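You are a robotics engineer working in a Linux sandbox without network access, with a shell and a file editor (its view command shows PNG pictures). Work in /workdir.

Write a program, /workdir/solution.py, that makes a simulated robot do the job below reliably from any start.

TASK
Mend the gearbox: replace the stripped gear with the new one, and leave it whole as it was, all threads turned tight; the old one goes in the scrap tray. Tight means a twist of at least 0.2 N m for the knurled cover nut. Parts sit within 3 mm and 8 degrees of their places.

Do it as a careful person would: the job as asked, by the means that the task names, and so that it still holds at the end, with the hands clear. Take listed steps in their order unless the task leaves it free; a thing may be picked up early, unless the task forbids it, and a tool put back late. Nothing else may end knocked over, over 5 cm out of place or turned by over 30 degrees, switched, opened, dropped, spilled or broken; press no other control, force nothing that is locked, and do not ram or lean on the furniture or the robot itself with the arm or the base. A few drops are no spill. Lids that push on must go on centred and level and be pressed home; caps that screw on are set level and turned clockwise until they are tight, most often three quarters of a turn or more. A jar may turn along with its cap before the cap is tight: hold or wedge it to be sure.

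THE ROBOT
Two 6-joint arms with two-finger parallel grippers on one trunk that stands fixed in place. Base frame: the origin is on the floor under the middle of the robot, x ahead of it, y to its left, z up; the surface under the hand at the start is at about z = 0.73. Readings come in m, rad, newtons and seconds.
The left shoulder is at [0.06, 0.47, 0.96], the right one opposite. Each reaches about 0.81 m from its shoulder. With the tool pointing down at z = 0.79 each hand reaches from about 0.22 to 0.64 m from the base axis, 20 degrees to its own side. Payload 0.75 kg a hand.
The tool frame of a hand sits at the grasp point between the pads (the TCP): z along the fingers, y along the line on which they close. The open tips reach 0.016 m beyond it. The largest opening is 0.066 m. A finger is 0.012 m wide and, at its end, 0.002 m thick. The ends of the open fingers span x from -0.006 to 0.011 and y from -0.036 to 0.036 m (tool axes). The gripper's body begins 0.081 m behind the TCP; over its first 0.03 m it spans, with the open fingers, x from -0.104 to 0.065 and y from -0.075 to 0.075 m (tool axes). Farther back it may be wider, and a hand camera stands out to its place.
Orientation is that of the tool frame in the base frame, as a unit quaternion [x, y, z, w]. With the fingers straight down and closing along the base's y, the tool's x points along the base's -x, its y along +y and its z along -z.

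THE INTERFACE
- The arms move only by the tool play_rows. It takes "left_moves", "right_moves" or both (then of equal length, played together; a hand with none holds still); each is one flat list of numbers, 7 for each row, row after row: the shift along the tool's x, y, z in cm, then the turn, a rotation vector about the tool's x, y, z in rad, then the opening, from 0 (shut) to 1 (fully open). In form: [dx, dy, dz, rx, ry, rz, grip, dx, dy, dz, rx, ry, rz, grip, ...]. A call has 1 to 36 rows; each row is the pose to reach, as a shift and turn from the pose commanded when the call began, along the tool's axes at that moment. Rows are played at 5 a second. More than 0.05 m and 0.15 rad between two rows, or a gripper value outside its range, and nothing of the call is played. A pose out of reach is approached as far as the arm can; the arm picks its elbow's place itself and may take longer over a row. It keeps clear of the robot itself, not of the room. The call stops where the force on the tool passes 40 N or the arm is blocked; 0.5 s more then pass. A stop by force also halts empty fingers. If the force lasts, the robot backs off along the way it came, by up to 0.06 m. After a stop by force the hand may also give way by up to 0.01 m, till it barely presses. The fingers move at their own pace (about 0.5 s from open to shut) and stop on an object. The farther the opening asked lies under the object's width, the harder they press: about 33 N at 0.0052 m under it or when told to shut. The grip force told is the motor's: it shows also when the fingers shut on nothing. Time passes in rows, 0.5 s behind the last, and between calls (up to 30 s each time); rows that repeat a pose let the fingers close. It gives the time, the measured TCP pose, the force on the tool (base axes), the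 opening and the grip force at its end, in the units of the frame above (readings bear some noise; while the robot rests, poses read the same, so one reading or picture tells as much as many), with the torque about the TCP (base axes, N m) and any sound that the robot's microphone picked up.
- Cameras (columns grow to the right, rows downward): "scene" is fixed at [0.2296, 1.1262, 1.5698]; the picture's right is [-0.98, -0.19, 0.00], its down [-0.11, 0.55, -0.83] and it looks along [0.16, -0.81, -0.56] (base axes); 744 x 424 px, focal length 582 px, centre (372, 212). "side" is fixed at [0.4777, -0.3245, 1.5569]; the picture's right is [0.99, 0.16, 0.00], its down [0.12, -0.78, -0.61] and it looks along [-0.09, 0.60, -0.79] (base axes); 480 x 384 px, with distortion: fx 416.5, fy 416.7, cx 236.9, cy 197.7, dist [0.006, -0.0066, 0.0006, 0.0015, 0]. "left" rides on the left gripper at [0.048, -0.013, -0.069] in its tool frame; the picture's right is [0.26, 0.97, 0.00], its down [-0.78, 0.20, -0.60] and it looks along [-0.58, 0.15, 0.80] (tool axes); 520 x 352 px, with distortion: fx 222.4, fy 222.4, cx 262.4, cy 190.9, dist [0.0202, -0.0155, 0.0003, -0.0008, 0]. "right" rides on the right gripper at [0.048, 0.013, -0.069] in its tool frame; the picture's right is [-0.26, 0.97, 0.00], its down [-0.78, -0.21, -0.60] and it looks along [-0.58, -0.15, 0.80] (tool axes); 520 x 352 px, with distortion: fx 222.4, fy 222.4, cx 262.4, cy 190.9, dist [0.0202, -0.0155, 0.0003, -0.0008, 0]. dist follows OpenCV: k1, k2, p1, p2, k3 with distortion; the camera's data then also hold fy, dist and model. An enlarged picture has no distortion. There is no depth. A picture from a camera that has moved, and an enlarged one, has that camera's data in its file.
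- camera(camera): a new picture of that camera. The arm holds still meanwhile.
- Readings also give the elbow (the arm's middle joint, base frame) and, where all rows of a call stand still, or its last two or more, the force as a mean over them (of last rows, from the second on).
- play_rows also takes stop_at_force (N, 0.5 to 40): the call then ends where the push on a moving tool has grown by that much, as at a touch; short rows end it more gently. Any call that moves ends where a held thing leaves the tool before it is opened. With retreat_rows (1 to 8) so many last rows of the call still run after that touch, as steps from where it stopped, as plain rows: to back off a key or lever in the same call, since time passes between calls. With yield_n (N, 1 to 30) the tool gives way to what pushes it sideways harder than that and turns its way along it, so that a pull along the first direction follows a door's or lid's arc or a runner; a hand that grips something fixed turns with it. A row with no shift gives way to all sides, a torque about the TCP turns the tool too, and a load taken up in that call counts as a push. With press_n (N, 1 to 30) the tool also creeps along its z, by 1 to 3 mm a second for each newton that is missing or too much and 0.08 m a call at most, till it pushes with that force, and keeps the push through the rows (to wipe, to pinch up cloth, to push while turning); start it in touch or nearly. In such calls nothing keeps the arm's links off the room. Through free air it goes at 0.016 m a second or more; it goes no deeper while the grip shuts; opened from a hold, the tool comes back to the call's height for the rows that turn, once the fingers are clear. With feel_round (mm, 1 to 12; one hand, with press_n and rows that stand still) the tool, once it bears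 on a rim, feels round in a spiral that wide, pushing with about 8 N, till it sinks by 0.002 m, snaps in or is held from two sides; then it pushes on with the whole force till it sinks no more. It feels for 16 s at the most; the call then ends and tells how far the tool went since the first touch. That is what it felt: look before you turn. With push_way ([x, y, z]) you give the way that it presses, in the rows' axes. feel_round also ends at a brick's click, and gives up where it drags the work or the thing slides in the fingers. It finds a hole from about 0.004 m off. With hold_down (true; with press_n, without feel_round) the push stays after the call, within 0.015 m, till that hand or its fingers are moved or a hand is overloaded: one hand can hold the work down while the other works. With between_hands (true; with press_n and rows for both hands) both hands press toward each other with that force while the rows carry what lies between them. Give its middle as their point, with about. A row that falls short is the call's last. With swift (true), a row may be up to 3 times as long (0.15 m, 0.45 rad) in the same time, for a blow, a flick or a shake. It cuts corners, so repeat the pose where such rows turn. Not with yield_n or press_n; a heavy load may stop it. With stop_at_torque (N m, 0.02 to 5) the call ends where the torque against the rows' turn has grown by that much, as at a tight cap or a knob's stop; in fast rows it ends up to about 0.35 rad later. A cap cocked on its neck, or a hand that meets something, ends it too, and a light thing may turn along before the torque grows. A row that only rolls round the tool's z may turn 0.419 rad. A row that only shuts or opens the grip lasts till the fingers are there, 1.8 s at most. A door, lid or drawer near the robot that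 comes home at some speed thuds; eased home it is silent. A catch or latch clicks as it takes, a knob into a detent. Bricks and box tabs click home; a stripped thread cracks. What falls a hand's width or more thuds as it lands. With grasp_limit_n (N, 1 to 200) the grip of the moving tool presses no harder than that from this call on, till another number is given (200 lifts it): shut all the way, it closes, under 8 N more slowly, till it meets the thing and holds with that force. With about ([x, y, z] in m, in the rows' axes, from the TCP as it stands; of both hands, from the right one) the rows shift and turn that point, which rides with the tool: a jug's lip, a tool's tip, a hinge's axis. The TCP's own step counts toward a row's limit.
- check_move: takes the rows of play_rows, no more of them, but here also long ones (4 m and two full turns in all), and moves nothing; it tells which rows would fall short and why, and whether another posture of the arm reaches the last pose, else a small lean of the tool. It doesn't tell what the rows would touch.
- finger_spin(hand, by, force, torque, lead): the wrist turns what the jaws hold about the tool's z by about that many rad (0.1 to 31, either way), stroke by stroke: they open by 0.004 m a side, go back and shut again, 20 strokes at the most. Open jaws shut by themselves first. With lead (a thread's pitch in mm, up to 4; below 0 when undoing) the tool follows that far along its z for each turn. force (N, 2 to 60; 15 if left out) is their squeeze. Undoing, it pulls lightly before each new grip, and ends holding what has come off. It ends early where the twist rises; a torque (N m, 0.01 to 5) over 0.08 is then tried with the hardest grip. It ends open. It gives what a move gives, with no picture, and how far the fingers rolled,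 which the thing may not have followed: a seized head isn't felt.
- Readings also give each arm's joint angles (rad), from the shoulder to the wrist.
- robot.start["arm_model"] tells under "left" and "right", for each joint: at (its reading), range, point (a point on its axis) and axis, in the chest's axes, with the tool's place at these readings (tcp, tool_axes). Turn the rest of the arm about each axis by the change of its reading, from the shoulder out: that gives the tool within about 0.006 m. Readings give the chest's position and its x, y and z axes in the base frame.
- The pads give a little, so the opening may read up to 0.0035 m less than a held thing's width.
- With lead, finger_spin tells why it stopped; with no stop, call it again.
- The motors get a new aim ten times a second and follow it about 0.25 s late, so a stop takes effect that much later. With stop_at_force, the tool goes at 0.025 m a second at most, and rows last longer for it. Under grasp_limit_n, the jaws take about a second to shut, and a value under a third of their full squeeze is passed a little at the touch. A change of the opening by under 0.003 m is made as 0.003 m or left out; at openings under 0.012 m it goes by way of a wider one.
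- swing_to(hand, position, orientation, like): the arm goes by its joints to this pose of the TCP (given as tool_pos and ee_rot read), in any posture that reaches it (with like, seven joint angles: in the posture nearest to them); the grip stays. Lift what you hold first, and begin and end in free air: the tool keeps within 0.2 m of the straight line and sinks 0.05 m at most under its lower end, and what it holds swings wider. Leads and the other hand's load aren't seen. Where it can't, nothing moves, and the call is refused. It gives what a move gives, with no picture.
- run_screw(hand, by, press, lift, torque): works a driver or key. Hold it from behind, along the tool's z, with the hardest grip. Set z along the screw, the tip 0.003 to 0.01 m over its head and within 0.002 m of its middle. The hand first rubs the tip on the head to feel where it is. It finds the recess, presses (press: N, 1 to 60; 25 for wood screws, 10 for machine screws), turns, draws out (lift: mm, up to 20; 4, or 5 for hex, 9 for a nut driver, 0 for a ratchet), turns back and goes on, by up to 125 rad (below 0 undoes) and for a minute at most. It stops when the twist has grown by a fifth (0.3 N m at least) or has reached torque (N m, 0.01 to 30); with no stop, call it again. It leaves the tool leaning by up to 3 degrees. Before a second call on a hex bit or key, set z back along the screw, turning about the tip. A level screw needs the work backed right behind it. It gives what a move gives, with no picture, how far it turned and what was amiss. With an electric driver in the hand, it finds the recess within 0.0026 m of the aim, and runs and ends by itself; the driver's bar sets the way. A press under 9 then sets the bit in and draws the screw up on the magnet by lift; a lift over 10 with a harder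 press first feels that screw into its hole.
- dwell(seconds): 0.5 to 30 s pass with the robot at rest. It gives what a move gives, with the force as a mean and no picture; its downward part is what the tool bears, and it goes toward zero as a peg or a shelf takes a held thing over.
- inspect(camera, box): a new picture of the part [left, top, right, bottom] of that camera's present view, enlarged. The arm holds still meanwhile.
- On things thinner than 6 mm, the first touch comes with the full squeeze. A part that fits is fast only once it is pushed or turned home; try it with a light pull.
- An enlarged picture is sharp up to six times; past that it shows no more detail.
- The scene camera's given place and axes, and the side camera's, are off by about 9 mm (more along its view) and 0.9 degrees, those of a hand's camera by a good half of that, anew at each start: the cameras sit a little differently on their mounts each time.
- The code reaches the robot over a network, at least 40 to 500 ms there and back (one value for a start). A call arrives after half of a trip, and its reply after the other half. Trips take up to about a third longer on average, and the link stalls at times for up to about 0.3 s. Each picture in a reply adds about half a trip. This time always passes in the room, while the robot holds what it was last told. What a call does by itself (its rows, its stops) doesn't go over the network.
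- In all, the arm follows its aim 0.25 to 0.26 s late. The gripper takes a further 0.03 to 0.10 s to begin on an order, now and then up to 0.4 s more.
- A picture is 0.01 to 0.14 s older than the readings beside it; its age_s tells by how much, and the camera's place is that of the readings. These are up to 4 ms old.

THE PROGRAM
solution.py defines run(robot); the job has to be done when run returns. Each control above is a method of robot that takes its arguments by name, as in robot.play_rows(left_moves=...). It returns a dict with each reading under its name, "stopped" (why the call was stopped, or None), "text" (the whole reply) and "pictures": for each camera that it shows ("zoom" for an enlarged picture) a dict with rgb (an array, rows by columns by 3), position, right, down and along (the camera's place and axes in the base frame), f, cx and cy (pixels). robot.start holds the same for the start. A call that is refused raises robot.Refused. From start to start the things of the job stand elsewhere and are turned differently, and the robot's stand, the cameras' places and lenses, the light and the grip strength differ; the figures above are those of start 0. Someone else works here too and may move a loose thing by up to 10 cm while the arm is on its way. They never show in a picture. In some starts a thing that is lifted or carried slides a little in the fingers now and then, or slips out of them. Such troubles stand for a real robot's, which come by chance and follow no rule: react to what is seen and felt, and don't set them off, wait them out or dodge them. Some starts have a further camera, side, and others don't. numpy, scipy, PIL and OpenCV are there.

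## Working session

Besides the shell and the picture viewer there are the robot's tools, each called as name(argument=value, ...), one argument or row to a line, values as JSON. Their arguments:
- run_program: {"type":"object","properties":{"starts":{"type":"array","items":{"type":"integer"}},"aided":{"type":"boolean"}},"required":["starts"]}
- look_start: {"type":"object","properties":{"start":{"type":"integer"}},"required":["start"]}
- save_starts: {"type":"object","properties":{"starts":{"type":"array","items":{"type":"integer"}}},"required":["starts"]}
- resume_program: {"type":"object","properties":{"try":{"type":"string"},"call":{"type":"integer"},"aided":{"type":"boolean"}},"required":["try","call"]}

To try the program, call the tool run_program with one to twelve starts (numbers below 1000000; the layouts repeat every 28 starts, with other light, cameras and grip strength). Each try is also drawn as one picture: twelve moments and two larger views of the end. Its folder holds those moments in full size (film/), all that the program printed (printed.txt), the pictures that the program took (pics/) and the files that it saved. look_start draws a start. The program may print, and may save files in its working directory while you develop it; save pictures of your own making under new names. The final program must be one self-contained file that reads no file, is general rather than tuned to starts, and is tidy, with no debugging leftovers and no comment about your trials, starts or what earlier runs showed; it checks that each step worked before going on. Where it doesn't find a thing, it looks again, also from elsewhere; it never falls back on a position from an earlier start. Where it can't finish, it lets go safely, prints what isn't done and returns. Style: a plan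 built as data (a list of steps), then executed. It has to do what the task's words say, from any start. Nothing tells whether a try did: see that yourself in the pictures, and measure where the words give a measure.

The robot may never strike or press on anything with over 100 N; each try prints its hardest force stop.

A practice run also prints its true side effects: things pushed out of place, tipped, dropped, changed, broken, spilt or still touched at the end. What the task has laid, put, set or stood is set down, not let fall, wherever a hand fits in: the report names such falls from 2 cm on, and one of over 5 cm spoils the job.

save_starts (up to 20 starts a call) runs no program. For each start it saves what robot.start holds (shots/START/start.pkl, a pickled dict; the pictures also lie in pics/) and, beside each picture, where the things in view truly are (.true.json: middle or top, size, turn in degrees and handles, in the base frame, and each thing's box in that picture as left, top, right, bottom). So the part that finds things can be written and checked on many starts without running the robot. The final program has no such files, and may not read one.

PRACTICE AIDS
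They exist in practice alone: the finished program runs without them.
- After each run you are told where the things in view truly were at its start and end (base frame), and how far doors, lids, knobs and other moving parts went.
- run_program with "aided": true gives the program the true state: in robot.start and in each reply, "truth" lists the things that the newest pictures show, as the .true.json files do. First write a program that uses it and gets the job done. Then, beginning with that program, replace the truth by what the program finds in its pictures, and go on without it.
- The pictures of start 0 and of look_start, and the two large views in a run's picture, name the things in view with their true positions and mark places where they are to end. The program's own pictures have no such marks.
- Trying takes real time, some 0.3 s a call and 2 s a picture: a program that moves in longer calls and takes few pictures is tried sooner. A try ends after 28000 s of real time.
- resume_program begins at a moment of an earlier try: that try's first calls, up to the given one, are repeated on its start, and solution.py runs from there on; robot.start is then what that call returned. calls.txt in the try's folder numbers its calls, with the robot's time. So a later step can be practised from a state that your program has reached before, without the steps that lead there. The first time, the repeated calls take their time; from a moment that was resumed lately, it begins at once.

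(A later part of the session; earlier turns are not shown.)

run_program(
  starts=[0,6,16],
  aided=true,
)

```text
start 0: the program ran to its end; ended at 690 s after 349 calls; force stops 0; side effects: none; picture: runs/016_start0/film.png
truly, at the start (base frame, m): gearbox housing middle [0.387, 0.246, 0.783], turned -117.0 degrees; gear cover middle [0.387, 0.246, 0.81], turned -117.0 degrees; motor pinion middle [0.403, 0.278, 0.792], turned -117.0 degrees; new gear middle [0.4, 0.11, 0.755], turned -79.0 degrees; output gear middle [0.371, 0.214, 0.792], turned -117.0 degrees; knurled cover nut middle [0.387, 0.246, 0.821], turned -117.0 degrees; stripped gear middle [0.387, 0.246, 0.792], turned -117.0 degrees; scrap top [0.433, -0.005, 0.746], turned 132.0 degrees; scrap tray middle [0.433, -0.005, 0.753], turned 132.0 degrees; grey project board middle [0.439, 0.17, 0.736], turned -93.0 degrees; servo horn pack middle [0.47, 0.62, 0.738], turned -12.0 degrees
truly, at the end (base frame, m): gearbox housing middle [0.387, 0.246, 0.783], turned -116.0 degrees; gear cover middle [0.546, 0.249, 0.746], turned -94.0 degrees; motor pinion middle [0.403, 0.278, 0.792], turned -116.0 degrees; new gear middle [0.4, 0.11, 0.755], turned -79.0 degrees; output gear middle [0.523, 0.392, 0.755], turned -102.0 degrees; knurled cover nut middle [0.426, 0.421, 0.749], turned -80.0 degrees; stripped gear middle [0.516, 0.152, 0.755], turned -117.0 degrees; scrap top [0.433, -0.005, 0.746], turned 132.0 degrees; servo horn pack middle [0.47, 0.62, 0.738], turned -12.0 degrees; grey project board middle [0.439, 0.17, 0.736], turned -93.0 degrees; brown mailer right inner wall middle [0.397, 0.716, 0.731], turned to 0.0 degrees (shut 90.0, open 0.0)
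truly, parts that move: brown mailer right inner wall turns from 90 (shut) to 0 (open) degrees: 0 at the start, 0 to 0 on the way, 0 at the end; brown mailer right wall top turns from 90 (shut) to 0 (open) degrees: 0 at the start, 0 to 0 on the way, 0 at the end; brown mailer right outer wall turns from 90 (shut) to 0 (open) degrees: -0 at the start, -0 to -0 on the way, -0 at the end; brown mailer right back ear turns from 90 (shut) to 0 (open) degrees: 0 at the start, 0 to 0 on the way, 0 at the end
[185] Trouble: something lies where the stripped gear was to go
[227] Trouble: not found: cover
[245] Trouble: something lies where the stripped gear was to go
[291] Trouble: something lies where the stripped gear was to go
[334] Trouble: not found: cover
[334] Gave up (not found: cover). Not done: put the stripped gear in the scrap tray; fit the new gear; fit the outpu

start 6: the program ran to its end; ended at 851 s after 633 calls; force stops 0; side effects: none; picture: runs/016_start6/film.png
truly, at the start (base frame, m): gearbox housing middle [0.425, 0.091, 0.783], turned -70.0 degrees; gear cover middle [0.425, 0.091, 0.81], turned -70.0 degrees; motor pinion middle [0.413, 0.125, 0.792], turned -70.0 degrees; new gear middle [0.332, -0.033, 0.755], turned -90.0 degrees; output gear middle [0.438, 0.058, 0.792], turned -70.0 degrees; knurled cover nut middle [0.425, 0.091, 0.821], turned -70.0 degrees; stripped gear middle [0.425, 0.091, 0.792], turned -70.0 degrees; scrap top [0.388, -0.137, 0.746], turned -90.0 degrees; scrap tray middle [0.388, -0.137, 0.753], turned -90.0 degrees; grey project board middle [0.376, 0.113, 0.736], turned -90.0 degrees
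truly, at the end (base frame, m): gearbox housing middle [0.425, 0.099, 0.783], turned -59.0 degrees; gear cover middle [0.271, 0.312, 0.746], turned -91.0 degrees; motor pinion middle [0.407, 0.13, 0.792], turned -59.0 degrees; new gear middle [0.332, -0.033, 0.755], turned -90.0 degrees; output gear middle [0.434, 0.264, 0.755], turned 82.0 degrees; knurled cover nut middle [0.387, 0.342, 0.749], turned 150.0 degrees; stripped gear middle [0.306, -0.015, 0.767], turned 43.0 degrees; scrap top [0.388, -0.137, 0.746], turned -90.0 degrees; grey project board middle [0.376, 0.113, 0.736], turned -90.0 degrees; servo horn pack middle [0.42, 0.62, 0.738], turned -12.0 degrees
truly, parts that move: brown mailer right inner wall turns from 90 (shut) to 0 (open) degrees: 0 at the start, 0 to 0 on the way, 0 at the end; brown mailer right wall top turns from 90 (shut) to 0 (open) degrees: 0 at the start, 0 to 0 on the way, 0 at the end
[18] Trouble: the housing is not where it was
[144] Trouble: the housing is not where it was
[257] Trouble: something lies where the stripped gear was to go
[334] Trouble: not found: output gear, new gear, nut
[399] Trouble: not found: output gear, new gear, nut
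[469] Trouble: not found: output gear, new gear, nut
[538] Trouble: not found: output gear, new gear, nut
[538] Gave up (not found: output gear, new gear, nut). Not done: put the stripped gear in the scrap tray; fit the ne
[551] Trouble: the stripped gear is not where it was
[633] Trouble: not found: stripped gear

start 16: the program ran to its end; ended at 567 s after 287 calls; force stops 0; side effects: none; picture: runs/016_start16/film.png
truly, at the start (base frame, m): gearbox housing middle [0.357, -0.054, 0.783], turned -139.0 degrees; gear cover middle [0.357, -0.054, 0.81], turned -139.0 degrees; motor pinion middle [0.385, -0.031, 0.792], turned -139.0 degrees; new gear middle [0.438, -0.209, 0.755], turned 12.0 degrees; output gear middle [0.33, -0.077, 0.792], turned -139.0 degrees; knurled cover nut middle [0.357, -0.054, 0.821], turned -139.0 degrees; stripped gear middle [0.357, -0.054, 0.792], turned -139.0 degrees; scrap top [0.411, -0.317, 0.746], turned -91.0 degrees; grey project board middle [0.406, -0.067, 0.736], turned -91.0 degrees; scrap tray middle [0.411, -0.317, 0.753], turned -91.0 degrees; gearbox leaflet middle [0.721, 0.047, 0.863], turned -100.0 degrees
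truly, at the end (base frame, m): gearbox housing middle [0.35, -0.051, 0.783], turned -132.0 degrees; gear cover middle [0.517, -0.263, 0.746], turned -82.0 degrees; motor pinion middle [0.374, -0.025, 0.792], turned -132.0 degrees; new gear middle [0.438, -0.208, 0.755], turned 12.0 degrees; output gear middle [0.334, -0.204, 0.755], turned 122.0 degrees; knurled cover nut middle [0.471, -0.164, 0.749], turned 83.0 degrees; stripped gear middle [0.417, -0.313, 0.759], turned 129.0 degrees; scrap top [0.411, -0.317, 0.746], turned -91.0 degrees; servo horn pack middle [0.42, 0.47, 0.738], turned -12.0 degrees; scrap tray middle [0.411, -0.317, 0.753], turned -91.0 degrees; brown mailer right inner wall middle [0.347, 0.566, 0.731], turned to 0.0 degrees (shut 90.0, open 0.0); boxed gyro board middle [0.5, 0.535, 0.738], turned -96.0 degrees; brown mailer right back ear middle [0.433, 0.645, 0.731], turned to 0.0 degrees (shut 90.0, open 0.0)
truly, parts that move: brown mailer right inner wall turns from 90 (shut) to 0 (open) degrees: 0 at the start, 0 to 0 on the way, 0 at the end; brown mailer right back ear turns from 90 (shut) to 0 (open) degrees: 0 at the start, 0 to 0 on the way, 0 at the end; brown mailer right wall top turns from 90 (shut) to 0 (open) degrees: 0 at the start, 0 to 0 on the way, 0 at the end; brown mailer right outer wall turns from 90 (shut) to 0 (open) degrees: -0 at the start, -0 to -0 on the way, -0 at the end
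[145] Trouble: something lies where the nut was to go
[257] Trouble: the new gear is not where it was
[264] Trouble: the new gear is not where it was
[271] Trouble: the new gear is not where it was
[278] Trouble: the new gear is not where it was
[285] Trouble: the new gear is not where it was
[285] Gave up (the new gear is not where it was). Not done: fit the new gear; fit the output gear; fit the cover; fi
```

```bash
cd /workdir; grep -v "truth" runs/016_start0/log.txt | awk -F'[][]' '$2<=14 || ($2>=66 && $2<=186)' | cut -c1-150
```

```text
[0] ==== step 0 check the left camera t 0
[0] SNAP 0 0
[1]   fit fingers q=0.96 [-0.1 -0.4  2.4] yaw 0.0 tilt 0.2
[2]   fit fingers q=0.94 [ 0.  -0.   0.1] yaw 0.0 tilt 0.1
[2] ==== step 1 check the right camera t None
[2] SNAP 1 2
[3]   fit fingers q=0.90 [-2.8 -2.8  5.1] yaw 0.1 tilt 0.2
[4]   fit fingers q=0.90 [-0.  -0.   0.3] yaw -0.0 tilt 0.1
[4] ==== step 2 find the things t None
[4] SNAP 2 4
[7]   fit wide q=0.00 [0. 0. 0.] yaw 0.0 tilt 0.0
[8]   fit housing q=0.79 [388.  229.2 740. ] yaw 60.0 tilt 1.5
[8]    left lean [ 1.5 -0.1] rise -0.4
[9]   fit tray q=0.40 [408. -22. 742.] yaw 36.0 tilt 0.0
[10]   fit tray q=0.30 [740. 286. 742.] yaw 96.0 tilt 0.0
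[11]   fit tray q=0.28 [764. 218. 742.] yaw 18.0 tilt 0.0
[12]   fit tray q=0.23 [672. 334. 742.] yaw 18.0 tilt 0.0
[13]   fit new gear q=0.82 [394.7 100.7 741.6] yaw 0.7 tilt 0.1
[13]    left lean [ 1.5 -0.1] rise -0.0
[66]   fit nut q=0.94 [386.  243.4 817.7] yaw -144.0 tilt 0.1
[68]  closed 25.2 at [ 1.1 -0.  21.7] tiltxy [ 0.1 -0.1]
[69]  twist -5.1 tz -0.09 roll 2.55 gap 24.8
[72]   fit nut q=0.94 [385.8 243.7 818.5] yaw -143.0 tilt 0.1
[77]  closed 25.2 at [ 1.6 -0.1 22. ] tiltxy [-0.  -0.2]
[78]  twist -5.1 tz -0.08 roll 2.55 gap 25.2
[81]   fit nut q=0.93 [386.  243.7 819.2] yaw -135.9 tilt 0.1
[84]  closed 25.6 at [ 0.9 -0.4 21.2] tiltxy [-0.1 -0. ]
[85]  twist -5.1 tz -0.06 roll 2.55 gap 25.6
[90]   fit nut q=0.93 [385.8 243.7 820.2] yaw -130.5 tilt 0.1
[92]  closed 24.8 at [ 0.6  0.  23.1] tiltxy [0.2 0.1]
[93]  twist -5.1 tz -0.05 roll 2.55 gap 24.8
[95]  carry z 96.2 err [-0.5  0.6  0.2] tilt 0.2 gap 24.8
[96]   fit nut q=0.96 [385.6 243.8 839.2] yaw -126.4 tilt 0.3
[96]  grip [ 1.1  0.1 23.2] tiltxy [ 0.1 -0.1]
[96] ==== step 4 lay the nut aside t None
[96] SNAP 4 96
[96] STOP board [425.5 424.3 742. ] yaw 113.2 tilt 0.0
[100]   fit nut q=0.98 [426.4 422.6 759.4] yaw 112.6 tilt 0.6
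[100]  grip [ 1.1 -0.  26.9] tiltxy [0.3 0.1]
[101]  carry z 10.0 err [-0.3  1.7 -0.2] tilt 0.1 gap 24.8
[102]  carry z 3.0 err [-0.1 -1.1 -0.6] tilt 0.0 gap 24.8
[103]  carry z -1.0 err [ 0.8 -2.5  1.9] tilt 0.3 gap 24.8
[104]  carry z -5.0 err [ 1.4 -2.1  3.4] tilt 0.4 gap 24.8
[109]   fit nut q=0.95 [426.9 422.4 743.2] yaw 112.4 tilt 0.8
[109]    left lean [1.  1.4] rise -0.0
[109] ==== step 5 lay the cover aside t None
[109] SNAP 5 109
[109] GRASP cover left [384.6 241.  823.5] yaw 60.5 tilt 0.0
[112]   fit housing q=0.79 [384.2 241.8 740.9] yaw -118.9 tilt 0.8
[112]    left lean [1.7 1. ] rise 1.1
[115]   fit cover q=0.84 [385.8 243.6 805.9] yaw -119.0 tilt 0.0
[115]    left lean [1.7 1. ] rise 1.2
[120]  closed 37.1 at [ 2.8 -0.7 17.3] tiltxy [-0.1  0.1]
[121]  carry z 76.2 err [-0.1 -0.3 -2.4] tilt 0.3 gap 37.1
[122]  carry z 88.4 err [ 0.1 -0.2 -0.4] tilt 0.2 gap 37.1
[123]   fit cover q=0.78 [386.9 243.  830.4] yaw -118.6 tilt 0.7
[123]  grip [ 3.   0.3 16.9] tiltxy [-0.2 -0.4]
[123] STOP board [545.5 248.8 742. ] yaw -96.8 tilt 0.0
[127]   fit cover q=0.95 [547.4 248.1 761.2] yaw -96.6 tilt 1.1
[127]  grip [ 3.   0.1 16.8] tiltxy [-0.3  0.7]
[128]  carry z 10.0 err [-2.4  2.1 -3.5] tilt 0.6 gap 37.1
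[129]  carry z 3.0 err [ 1.  -1.5  2.7] tilt 0.3 gap 37.1
[134]   fit cover q=0.97 [546.2 247.7 743.1] yaw -97.1 tilt 0.6
[134]    left lean [1.1 1.1] rise 0.1
[134] ==== step 6 lay the output gear aside t None
[134] SNAP 6 134
[134] GRASP output gear left [369.9 210.5 814.4] yaw 151.1 tilt 0.0
[137]   fit housing q=0.82 [385.9 242.1 741. ] yaw -119.1 tilt 0.5
[137]    left lean [1.3 0.6] rise 0.8
[140]   fit output gear q=0.79 [369.4 211.  778.9] yaw -111.4 tilt 0.1
[140]    left lean [1.3 0.6] rise 0.9
[145]  closed 13.3 at [ 3.5 -0.2 35.3] tiltxy [-0.2  0. ]
[146]  carry z 50.1 err [-0.3  0.3 -1.4] tilt 0.1 gap 13.3
[147]  carry z 63.3 err [-0.2  0.4 -1.5] tilt 0.1 gap 13.3
[148]  carry z 76.4 err [-0.2  0.5 -1.9] tilt 0.3 gap 13.3
[149]   fit output gear q=0.87 [370.  211.2 816.7] yaw -111.9 tilt 1.6
[149]  grip [ 2.7 -0.  35.2] tiltxy [1.6 0.3]
[149] STOP board [522.4 392.5 742. ] yaw -96.8 tilt 0.0
[153]   fit output gear q=0.87 [522.7 394.4 763.4] yaw -96.3 tilt 0.3
[153]  grip [ 2.7 -0.  35.1] tiltxy [1.5 0.3]
[154]  carry z 10.0 err [-0.6 -1.8 -0. ] tilt 0.1 gap 13.3
[155]  carry z 3.0 err [-1.  -0.6  0.1] tilt 0.3 gap 13.3
[156]  carry z -1.0 err [ 0.2 -1.   1. ] tilt 0.2 gap 13.3
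[157]  carry z -5.0 err [ 0.7 -1.   4.4] tilt 0.3 gap 13.3
[162]   fit output gear q=0.94 [523.6 391.6 742.3] yaw -97.3 tilt 0.6
[162]    left lean [1.2 1.2] rise 0.6
[162] ==== step 7 put the stripped gear in the scrap tray t None
[162] SNAP 7 162
[162] GRASP stripped gear left [387.4 242.2 815.5] yaw 150.9 tilt 10.0
[165]   fit housing q=0.84 [385.5 244.9 742.7] yaw -118.9 tilt 0.5
[165]    left lean [0.7 1.1] rise -0.1
[168]   fit stripped gear q=0.66 [386.  243.7 778.9] yaw -126.4 tilt 0.1
[168]    left lean [0.7 1. ] rise -0.0
[172]  closed 13.3 at [ 7.6  0.1 36.3] tiltxy [-10.2  -0. ]
[173]  carry z 49.9 err [-0.1  0.3 -1. ] tilt 0.1 gap 13.3
[174]  carry z 62.7 err [-0.1  0.  -1.2] tilt 0.1 gap 13.3
[175]  carry z 75.6 err [ 0.2 -0.1 -1.2] tilt 0.0 gap 13.3
[176]  carry z 88.4 err [ 1.  -0.5 -1.5] tilt 0.1 gap 13.3
[177]   fit stripped gear q=0.73 [387.1 243.2 829. ] yaw -126.1 tilt 0.5
[177]  grip [ 7.6  0.1 36.2] tiltxy [-10.6  -0. ]
[177] STOP tray [412.  -6. 746.] yaw -144.0 tilt 0.0
[181]   fit tray q=0.52 [432. -10. 742.] yaw 132.0 tilt 0.0
[183]   fit stripped gear q=0.73 [433.8  -8.7 784.9] yaw -148.2 tilt 0.2
[183]  grip [ 7.9  0.1 37.1] tiltxy [-10.8  -0. ]
[184]  carry z 14.0 err [-1.9  0.5 -2.1] tilt 0.4 gap 13.3
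[185]  carry z 7.0 err [ 0.7 -3.   7.3] tilt 0.6 gap 13.3
[185] PRINT Trouble: something lies where the stripped gear was to go
```

```bash
cd /workdir && ls && cat mk.sh && wc -l src/*
```

```text
__pycache__
dev
ed.py
lib.py
mk.sh
mock.py
mont.py
pics
runs
shots
solution.py
src
start0
starts.txt
t1.py
t2.py
t3.py
t4.py
v
#!/bin/bash
cd /workdir/src; cat a_geometry.py b_shape.py c_parts.py d_view.py e_arm.py f_things.py g_bench.py h_route.py i_job.py y_dbg.py ${1:-z_full.py} > ../solution.py; python3 -m py_compile ../solution.py
   81 src/a_geometry.py
   92 src/b_shape.py
  116 src/c_parts.py
  129 src/d_view.py
  304 src/e_arm.py
  111 src/f_things.py
  173 src/g_bench.py
   94 src/h_route.py
  337 src/i_job.py
   35 src/x0.py
   89 src/x1.py
   55 src/x2.py
   14 src/x3.py
   54 src/x4.py
   27 src/x5.py
   62 src/y_dbg.py
   23 src/z_full.py
 1796 total
```

```bash
cd /workdir && cat src/a_geometry.py src/b_shape.py src/c_parts.py
```

```text
from dataclasses import dataclass
from functools import lru_cache

import cv2
import numpy as np
from scipy.optimize import least_squares
from scipy.spatial.transform import Rotation

MM = 1e-3
DEG = np.pi / 180
UP = np.array([0.0, 0.0, 1.0])


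class Trouble(Exception):
    """A step did not work."""


# ---------------------------------------------------------------- poses (4 x 4 matrices)

def turn(vector):
    return cv2.Rodrigues(np.array(vector, float))[0]


def turn_vector(R):
    return Rotation.from_matrix(R).as_rotvec()


def pose(R=None, p=(0, 0, 0)):
    T = np.eye(4)
    T[:3, 3] = p
    if R is not None:
        T[:3, :3] = R
    return T


def flat(x=0.0, y=0.0, z=0.0, yaw=0.0):
    return pose(turn([0, 0, yaw]), (x, y, z))


def raised(T, mm):
    return flat(z=mm * MM) @ T


def inv(T):
    return pose(T[:3, :3].T, -T[:3, :3].T @ T[:3, 3])


def apply(T, points):
    return np.asarray(points) @ T[:3, :3].T + T[:3, 3]


def down(yaw):
    """Fingers straight down; the hand's camera looks along yaw."""
    return turn([0, 0, yaw]) @ np.diag([-1.0, 1.0, -1.0])


def heading(T):
    return np.arctan2(T[1, 0], T[0, 0])


def tilt(T):
    return np.arccos(np.clip(T[2, 2], -1, 1))


def levelled(T):
    return flat(*T[:3, 3], heading(T))


def wrap(angle, period=2 * np.pi):
    return (angle + period / 2) % period - period / 2


def apart(A, B):
    """Distance and angle between two poses."""
    return np.linalg.norm(A[:3, 3] - B[:3, 3]), np.linalg.norm(turn_vector(A[:3, :3].T @ B[:3, :3]))


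def aside(A, B):
    return np.linalg.norm(A[:2, 3] - B[:2, 3])


# ---------------------------------------------------------------- edge models (built in mm, kept in m)

def circle(radius, centre=(0, 0), count=None):
    angles = np.linspace(0, 2 * np.pi, count or int(np.clip(radius * 6, 16, 48)), endpoint=False)
    return radius * np.c_[np.cos(angles), np.sin(angles)] + centre


def rectangle(a, b, centre=(0, 0), corner=0):
    outline = []
    for k, (i, j) in enumerate(((1, 1), (-1, 1), (-1, -1), (1, -1))):
        angles = (k + np.linspace(0, 1, 5 if corner else 1)) * np.pi / 2
        outline.append(corner * np.c_[np.cos(angles), np.sin(angles)] + (i * (a - corner), j * (b - corner)))
    return np.vstack(outline) + centre


def toothed(count, flank, phase=0.0):
    """A gear's outline; flank lists (radius, half width) from a tooth's root to its tip."""
    radii, widths = np.array(flank, float).T
    angles = np.r_[-widths / radii, (widths / radii)[::-1]]
    angles = (angles + phase + np.arange(count)[:, None] * 2 * np.pi / count).ravel()
    return np.tile(np.r_[radii, radii[::-1]], count)[:, None] * np.c_[np.cos(angles), np.sin(angles)]


class Shape:
    """Sample points on a thing's edges, and upright solids that can hide them."""

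    def __init__(self, period=2 * np.pi):
        self.period = period
        self.edges = np.zeros((0, 10))
        self.posts = np.zeros((0, 4))
        self.solids = []

    @property
    def points(self):
        return self.edges[:, :3]

    @property
    def middle(self):
        return (self.points.min(0) + self.points.max(0)) / 2

    def line(self, a, b, facing=(0, 0, 0), step=1.5, weight=1.0):
        a, b = np.array(a, float), np.array(b, float)
        length = np.linalg.norm(b - a)
        count = max(1, round(length / step))
        points = a + (np.arange(count)[:, None] + 0.5) / count * (b - a)
        rest = [*(b - a) / length, *facing, weight * min(1, length / count)]
        self.edges = np.vstack([self.edges, np.c_[points * MM, np.tile(rest, (count, 1))]])

    def rim(self, outline, z, one_sided=False, **options):
        for a, b in zip(outline, np.roll(outline, -1, 0)):
            dx, dy = (b - a) / np.linalg.norm(b - a)
            self.line([*a, z], [*b, z], (dy, -dx, 0) if one_sided else (0, 0, 0), **options)

    def solid(self, outline, foot, top):
        low = outline.min(0) - 1
        mask = np.zeros(np.ceil((outline.max(0) + 1 - low) * 5).astype(int)[::-1], np.uint8)
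        cv2.fillPoly(mask, [np.round((outline - low) * 80).astype(np.int32)], 1, shift=4)
        self.solids.append((cv2.erode(mask, np.ones((5, 5), np.uint8)) > 0, low * MM, foot * MM, top * MM))

    def prism(self, outline, foot, top, **options):
        self.rim(outline, top, **options)
        self.rim(outline, foot, one_sided=True, **options)
        self.solid(outline, foot, top)

    def post(self, radius, foot, top, centre=(0, 0)):
        """The two sides of an upright cylinder, wherever it is seen from."""
        heights = np.arange(foot + 0.7, top - 0.5, 1.2)
        self.posts = np.vstack([self.posts, [np.array([*centre, z, radius]) * MM for z in heights]])

    def samples(self, eye):
        centres, radii = self.posts[:, :3], self.posts[:, 3:]
        towards = eye[:2] - centres[:, :2]
        bearing = np.arctan2(towards[:, 1], towards[:, 0])
        spread = np.arccos(np.minimum(radii[:, 0] / np.linalg.norm(towards, axis=1), 1))
        sides = [centres + radii * np.c_[np.cos(a), np.sin(a), 0 * a] for a in (bearing - spread, bearing + spread)]
        sides = np.c_[np.vstack(sides), np.tile([0, 0, 1, 0, 0, 0, 1], (2 * len(radii), 1))]
        return np.vstack([self.edges, sides])

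    def hides(self, points, eye):
        hidden, rays = np.zeros(len(points), bool), eye - points
        rise = np.where(np.abs(rays[:, 2]) < 1e-6, 1e-6, rays[:, 2])
        for mask, low, foot, top in self.solids:
            a, b = (foot + 2e-4 - points[:, 2]) / rise, (top - 2e-4 - points[:, 2]) / rise
            enter, leave = np.maximum(np.minimum(a, b), 0.002), np.minimum(np.maximum(a, b), 1)
            k = np.nonzero((leave > enter) & ~hidden)[0]
            along = enter[k, None] + (leave - enter)[k, None] * np.linspace(0, 1, 9)
            cells = np.round((points[k, None, :2] + along[..., None] * rays[k, None, :2] - low) * 5000).astype(int)
            cells = np.clip(cells, 0, np.array(mask.shape[::-1]) - 1)
            hidden[k] = mask[cells[..., 1], cells[..., 0]].any(1)
        return hidden


# ---------------------------------------------------------------- the parts (mm, from each one's foot)

BOARD_Z = 0.742
SHAFT_X, SIDE_TIP, MIDDLE_TIP = 36.15, 70.4, 82.4
TEETH_TOP, NUT_HOME, PITCH = 45, 72, 1.0
PAD = np.array([2.5, 0, 11]) * MM
WHEEL_FLANK = [(21.62, 1.57), (23, 1.6), (24.3, 1.24), (25.82, 0.44)]
PINION_FLANK = [(9.6, 1.55), (11, 1.56), (12.3, 1.21), (13.74, 0.42)]
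FINGER_HULLS = [
    [(8.1, 0, 16.5), (-1.7, 0, 16.1), (8.1, 1.6, 16.5), (-1.7, 1.6, 16.1),
     (19, 6, -40), (19, 27, -40), (-25, 6.5, -50), (-25, 30, -50)],
    [(19, 5.5, -40), (19, 30, -40), (25, 7, -46), (25, 33, -46), (29, 7, -52), (29, 35, -52),
     (29, 7.5, -59), (29, 37, -59), (22, 8, -62), (22, 37, -62), (-20, 7, -52), (-20, 33, -52)]]


def finger_shape(gap):
    shape = Shape()
    for side in (-1, 1):
        for a, b, weight in (((8.1, 0.06, 16.45), (-1.7, -0.06, 16.1), 2),
                             ((8.1, 0.06, 16.45), (8.1, 1.63, 16.45), 2),
                             ((-1.7, -0.06, 16.1), (-17.8, 4.43, -28.63), 2),
                             ((8.1, 1.63, 16.45), (15.9, 18.9, -22.31), 2),
                             ((8.1, 0.06, 16.45), (14.3, 3.55, -15.85), 0.6),
                             ((1.9, 1.85, -1.4), (-8.4, 4.73, -30.3), 1),
                             ((1.9, 1.85, -1.4), (6.03, 4.16, -23.08), 1)):
            ends = (np.array([a, b]) + (0, gap / 2, 0)) * (1, side, 1)
            shape.line(*ends, step=0.7, weight=weight)
    return shape


def hub(shape, foot, top, centre=(0, 0)):
    shape.rim(circle(7.05, centre), top)
    shape.post(7.05, foot, top, centre)
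    shape.solid(circle(7.05, centre), foot, top)


@lru_cache(None)
def housing_shape(mounted):
    """The housing, with those parts on it that are named in mounted."""
    shape = Shape()
    shape.rim(rectangle(76, 35), 36)
    for side in (-1, 1):
        wall = rectangle(4.6, 19.85, (side * 69.6, 0))
        shape.prism(wall, 36, 63.6)
        for corner in wall:
            shape.line([*corner, 37], [*corner, 63])
    hub(shape, 46, 63.1, (-SHAFT_X, 0))
    shape.solid(circle(13.7, (-SHAFT_X, 0)), 37, 45)
    for name, x, wheel in (('middle', 0, 37), ('output', SHAFT_X, 46.5)):
        if name in mounted:
            shape.solid(circle(25, (x, 0)), wheel, wheel + 8)
            hub(shape, 56, 63, (x, 0))
        else:
            shape.rim(circle(6, (x, 0)), 37)
            shape.post(3, 38, 64, (x, 0))
    if 'cover' in mounted:
        shape.rim(rectangle(74.1, 19, corner=5), 72)
        shape.rim(rectangle(74.1, 19, corner=5), 64, one_sided=True)
        for side in (-1, 1):
            shape.rim(circle(3.6, (side * SHAFT_X, 0)), 72)
    else:
        for x, top in ((-SHAFT_X, SIDE_TIP), (0, MIDDLE_TIP), (SHAFT_X, SIDE_TIP)):
            shape.rim(circle(1.92, (x, 0)), top)
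            shape.post(3, 64, top - 1.5, (x, 0))
            shape.solid(circle(3, (x, 0)), 36, top - 1.2)
    if 'nut' in mounted:
        shape.solid(circle(13), 77, 92)
    return shape


@lru_cache(None)
def nut_shape():
    shape = Shape(15 * DEG)
    shape.prism(circle(1, count=48) * np.tile([13, 12.3], 24)[:, None], 5, 15, step=0.85)
    shape.rim(circle(3.35), 15)
    return shape


@lru_cache(None)
def motor_pinion_shape():
    shape = Shape(30 * DEG)
    shape.prism(toothed(12, PINION_FLANK), 0, 8)
    hub(shape, 8, 26)
    shape.solid(circle(3), 26, 33)
    return shape


@lru_cache(None)
def cover_shape():
    shape = Shape(np.pi)
    shape.rim(rectangle(74.1, 19, corner=5), 8)
    shape.rim(rectangle(74.1, 19, corner=5), 0, one_sided=True)
    for x in (-SHAFT_X, 0, SHAFT_X):
        shape.rim(circle(3.6, (x, 0)), 8)
    return shape


@lru_cache(None)
def middle_gear_shape():
    shape = Shape(30 * DEG)
    shape.prism(toothed(24, WHEEL_FLANK), 0, 8)
    shape.prism(toothed(12, PINION_FLANK, 7.5 * DEG), 8, 18)
    hub(shape, 18, 26)
    shape.rim(circle(3.15), 26)
    return shape


@lru_cache(None)
def output_gear_shape():
    shape = Shape(15 * DEG)
    shape.prism(toothed(24, WHEEL_FLANK), 9.6, 17.45)
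    hub(shape, 17.5, 26)
    shape.rim(circle(3.15), 26)
    return shape
```

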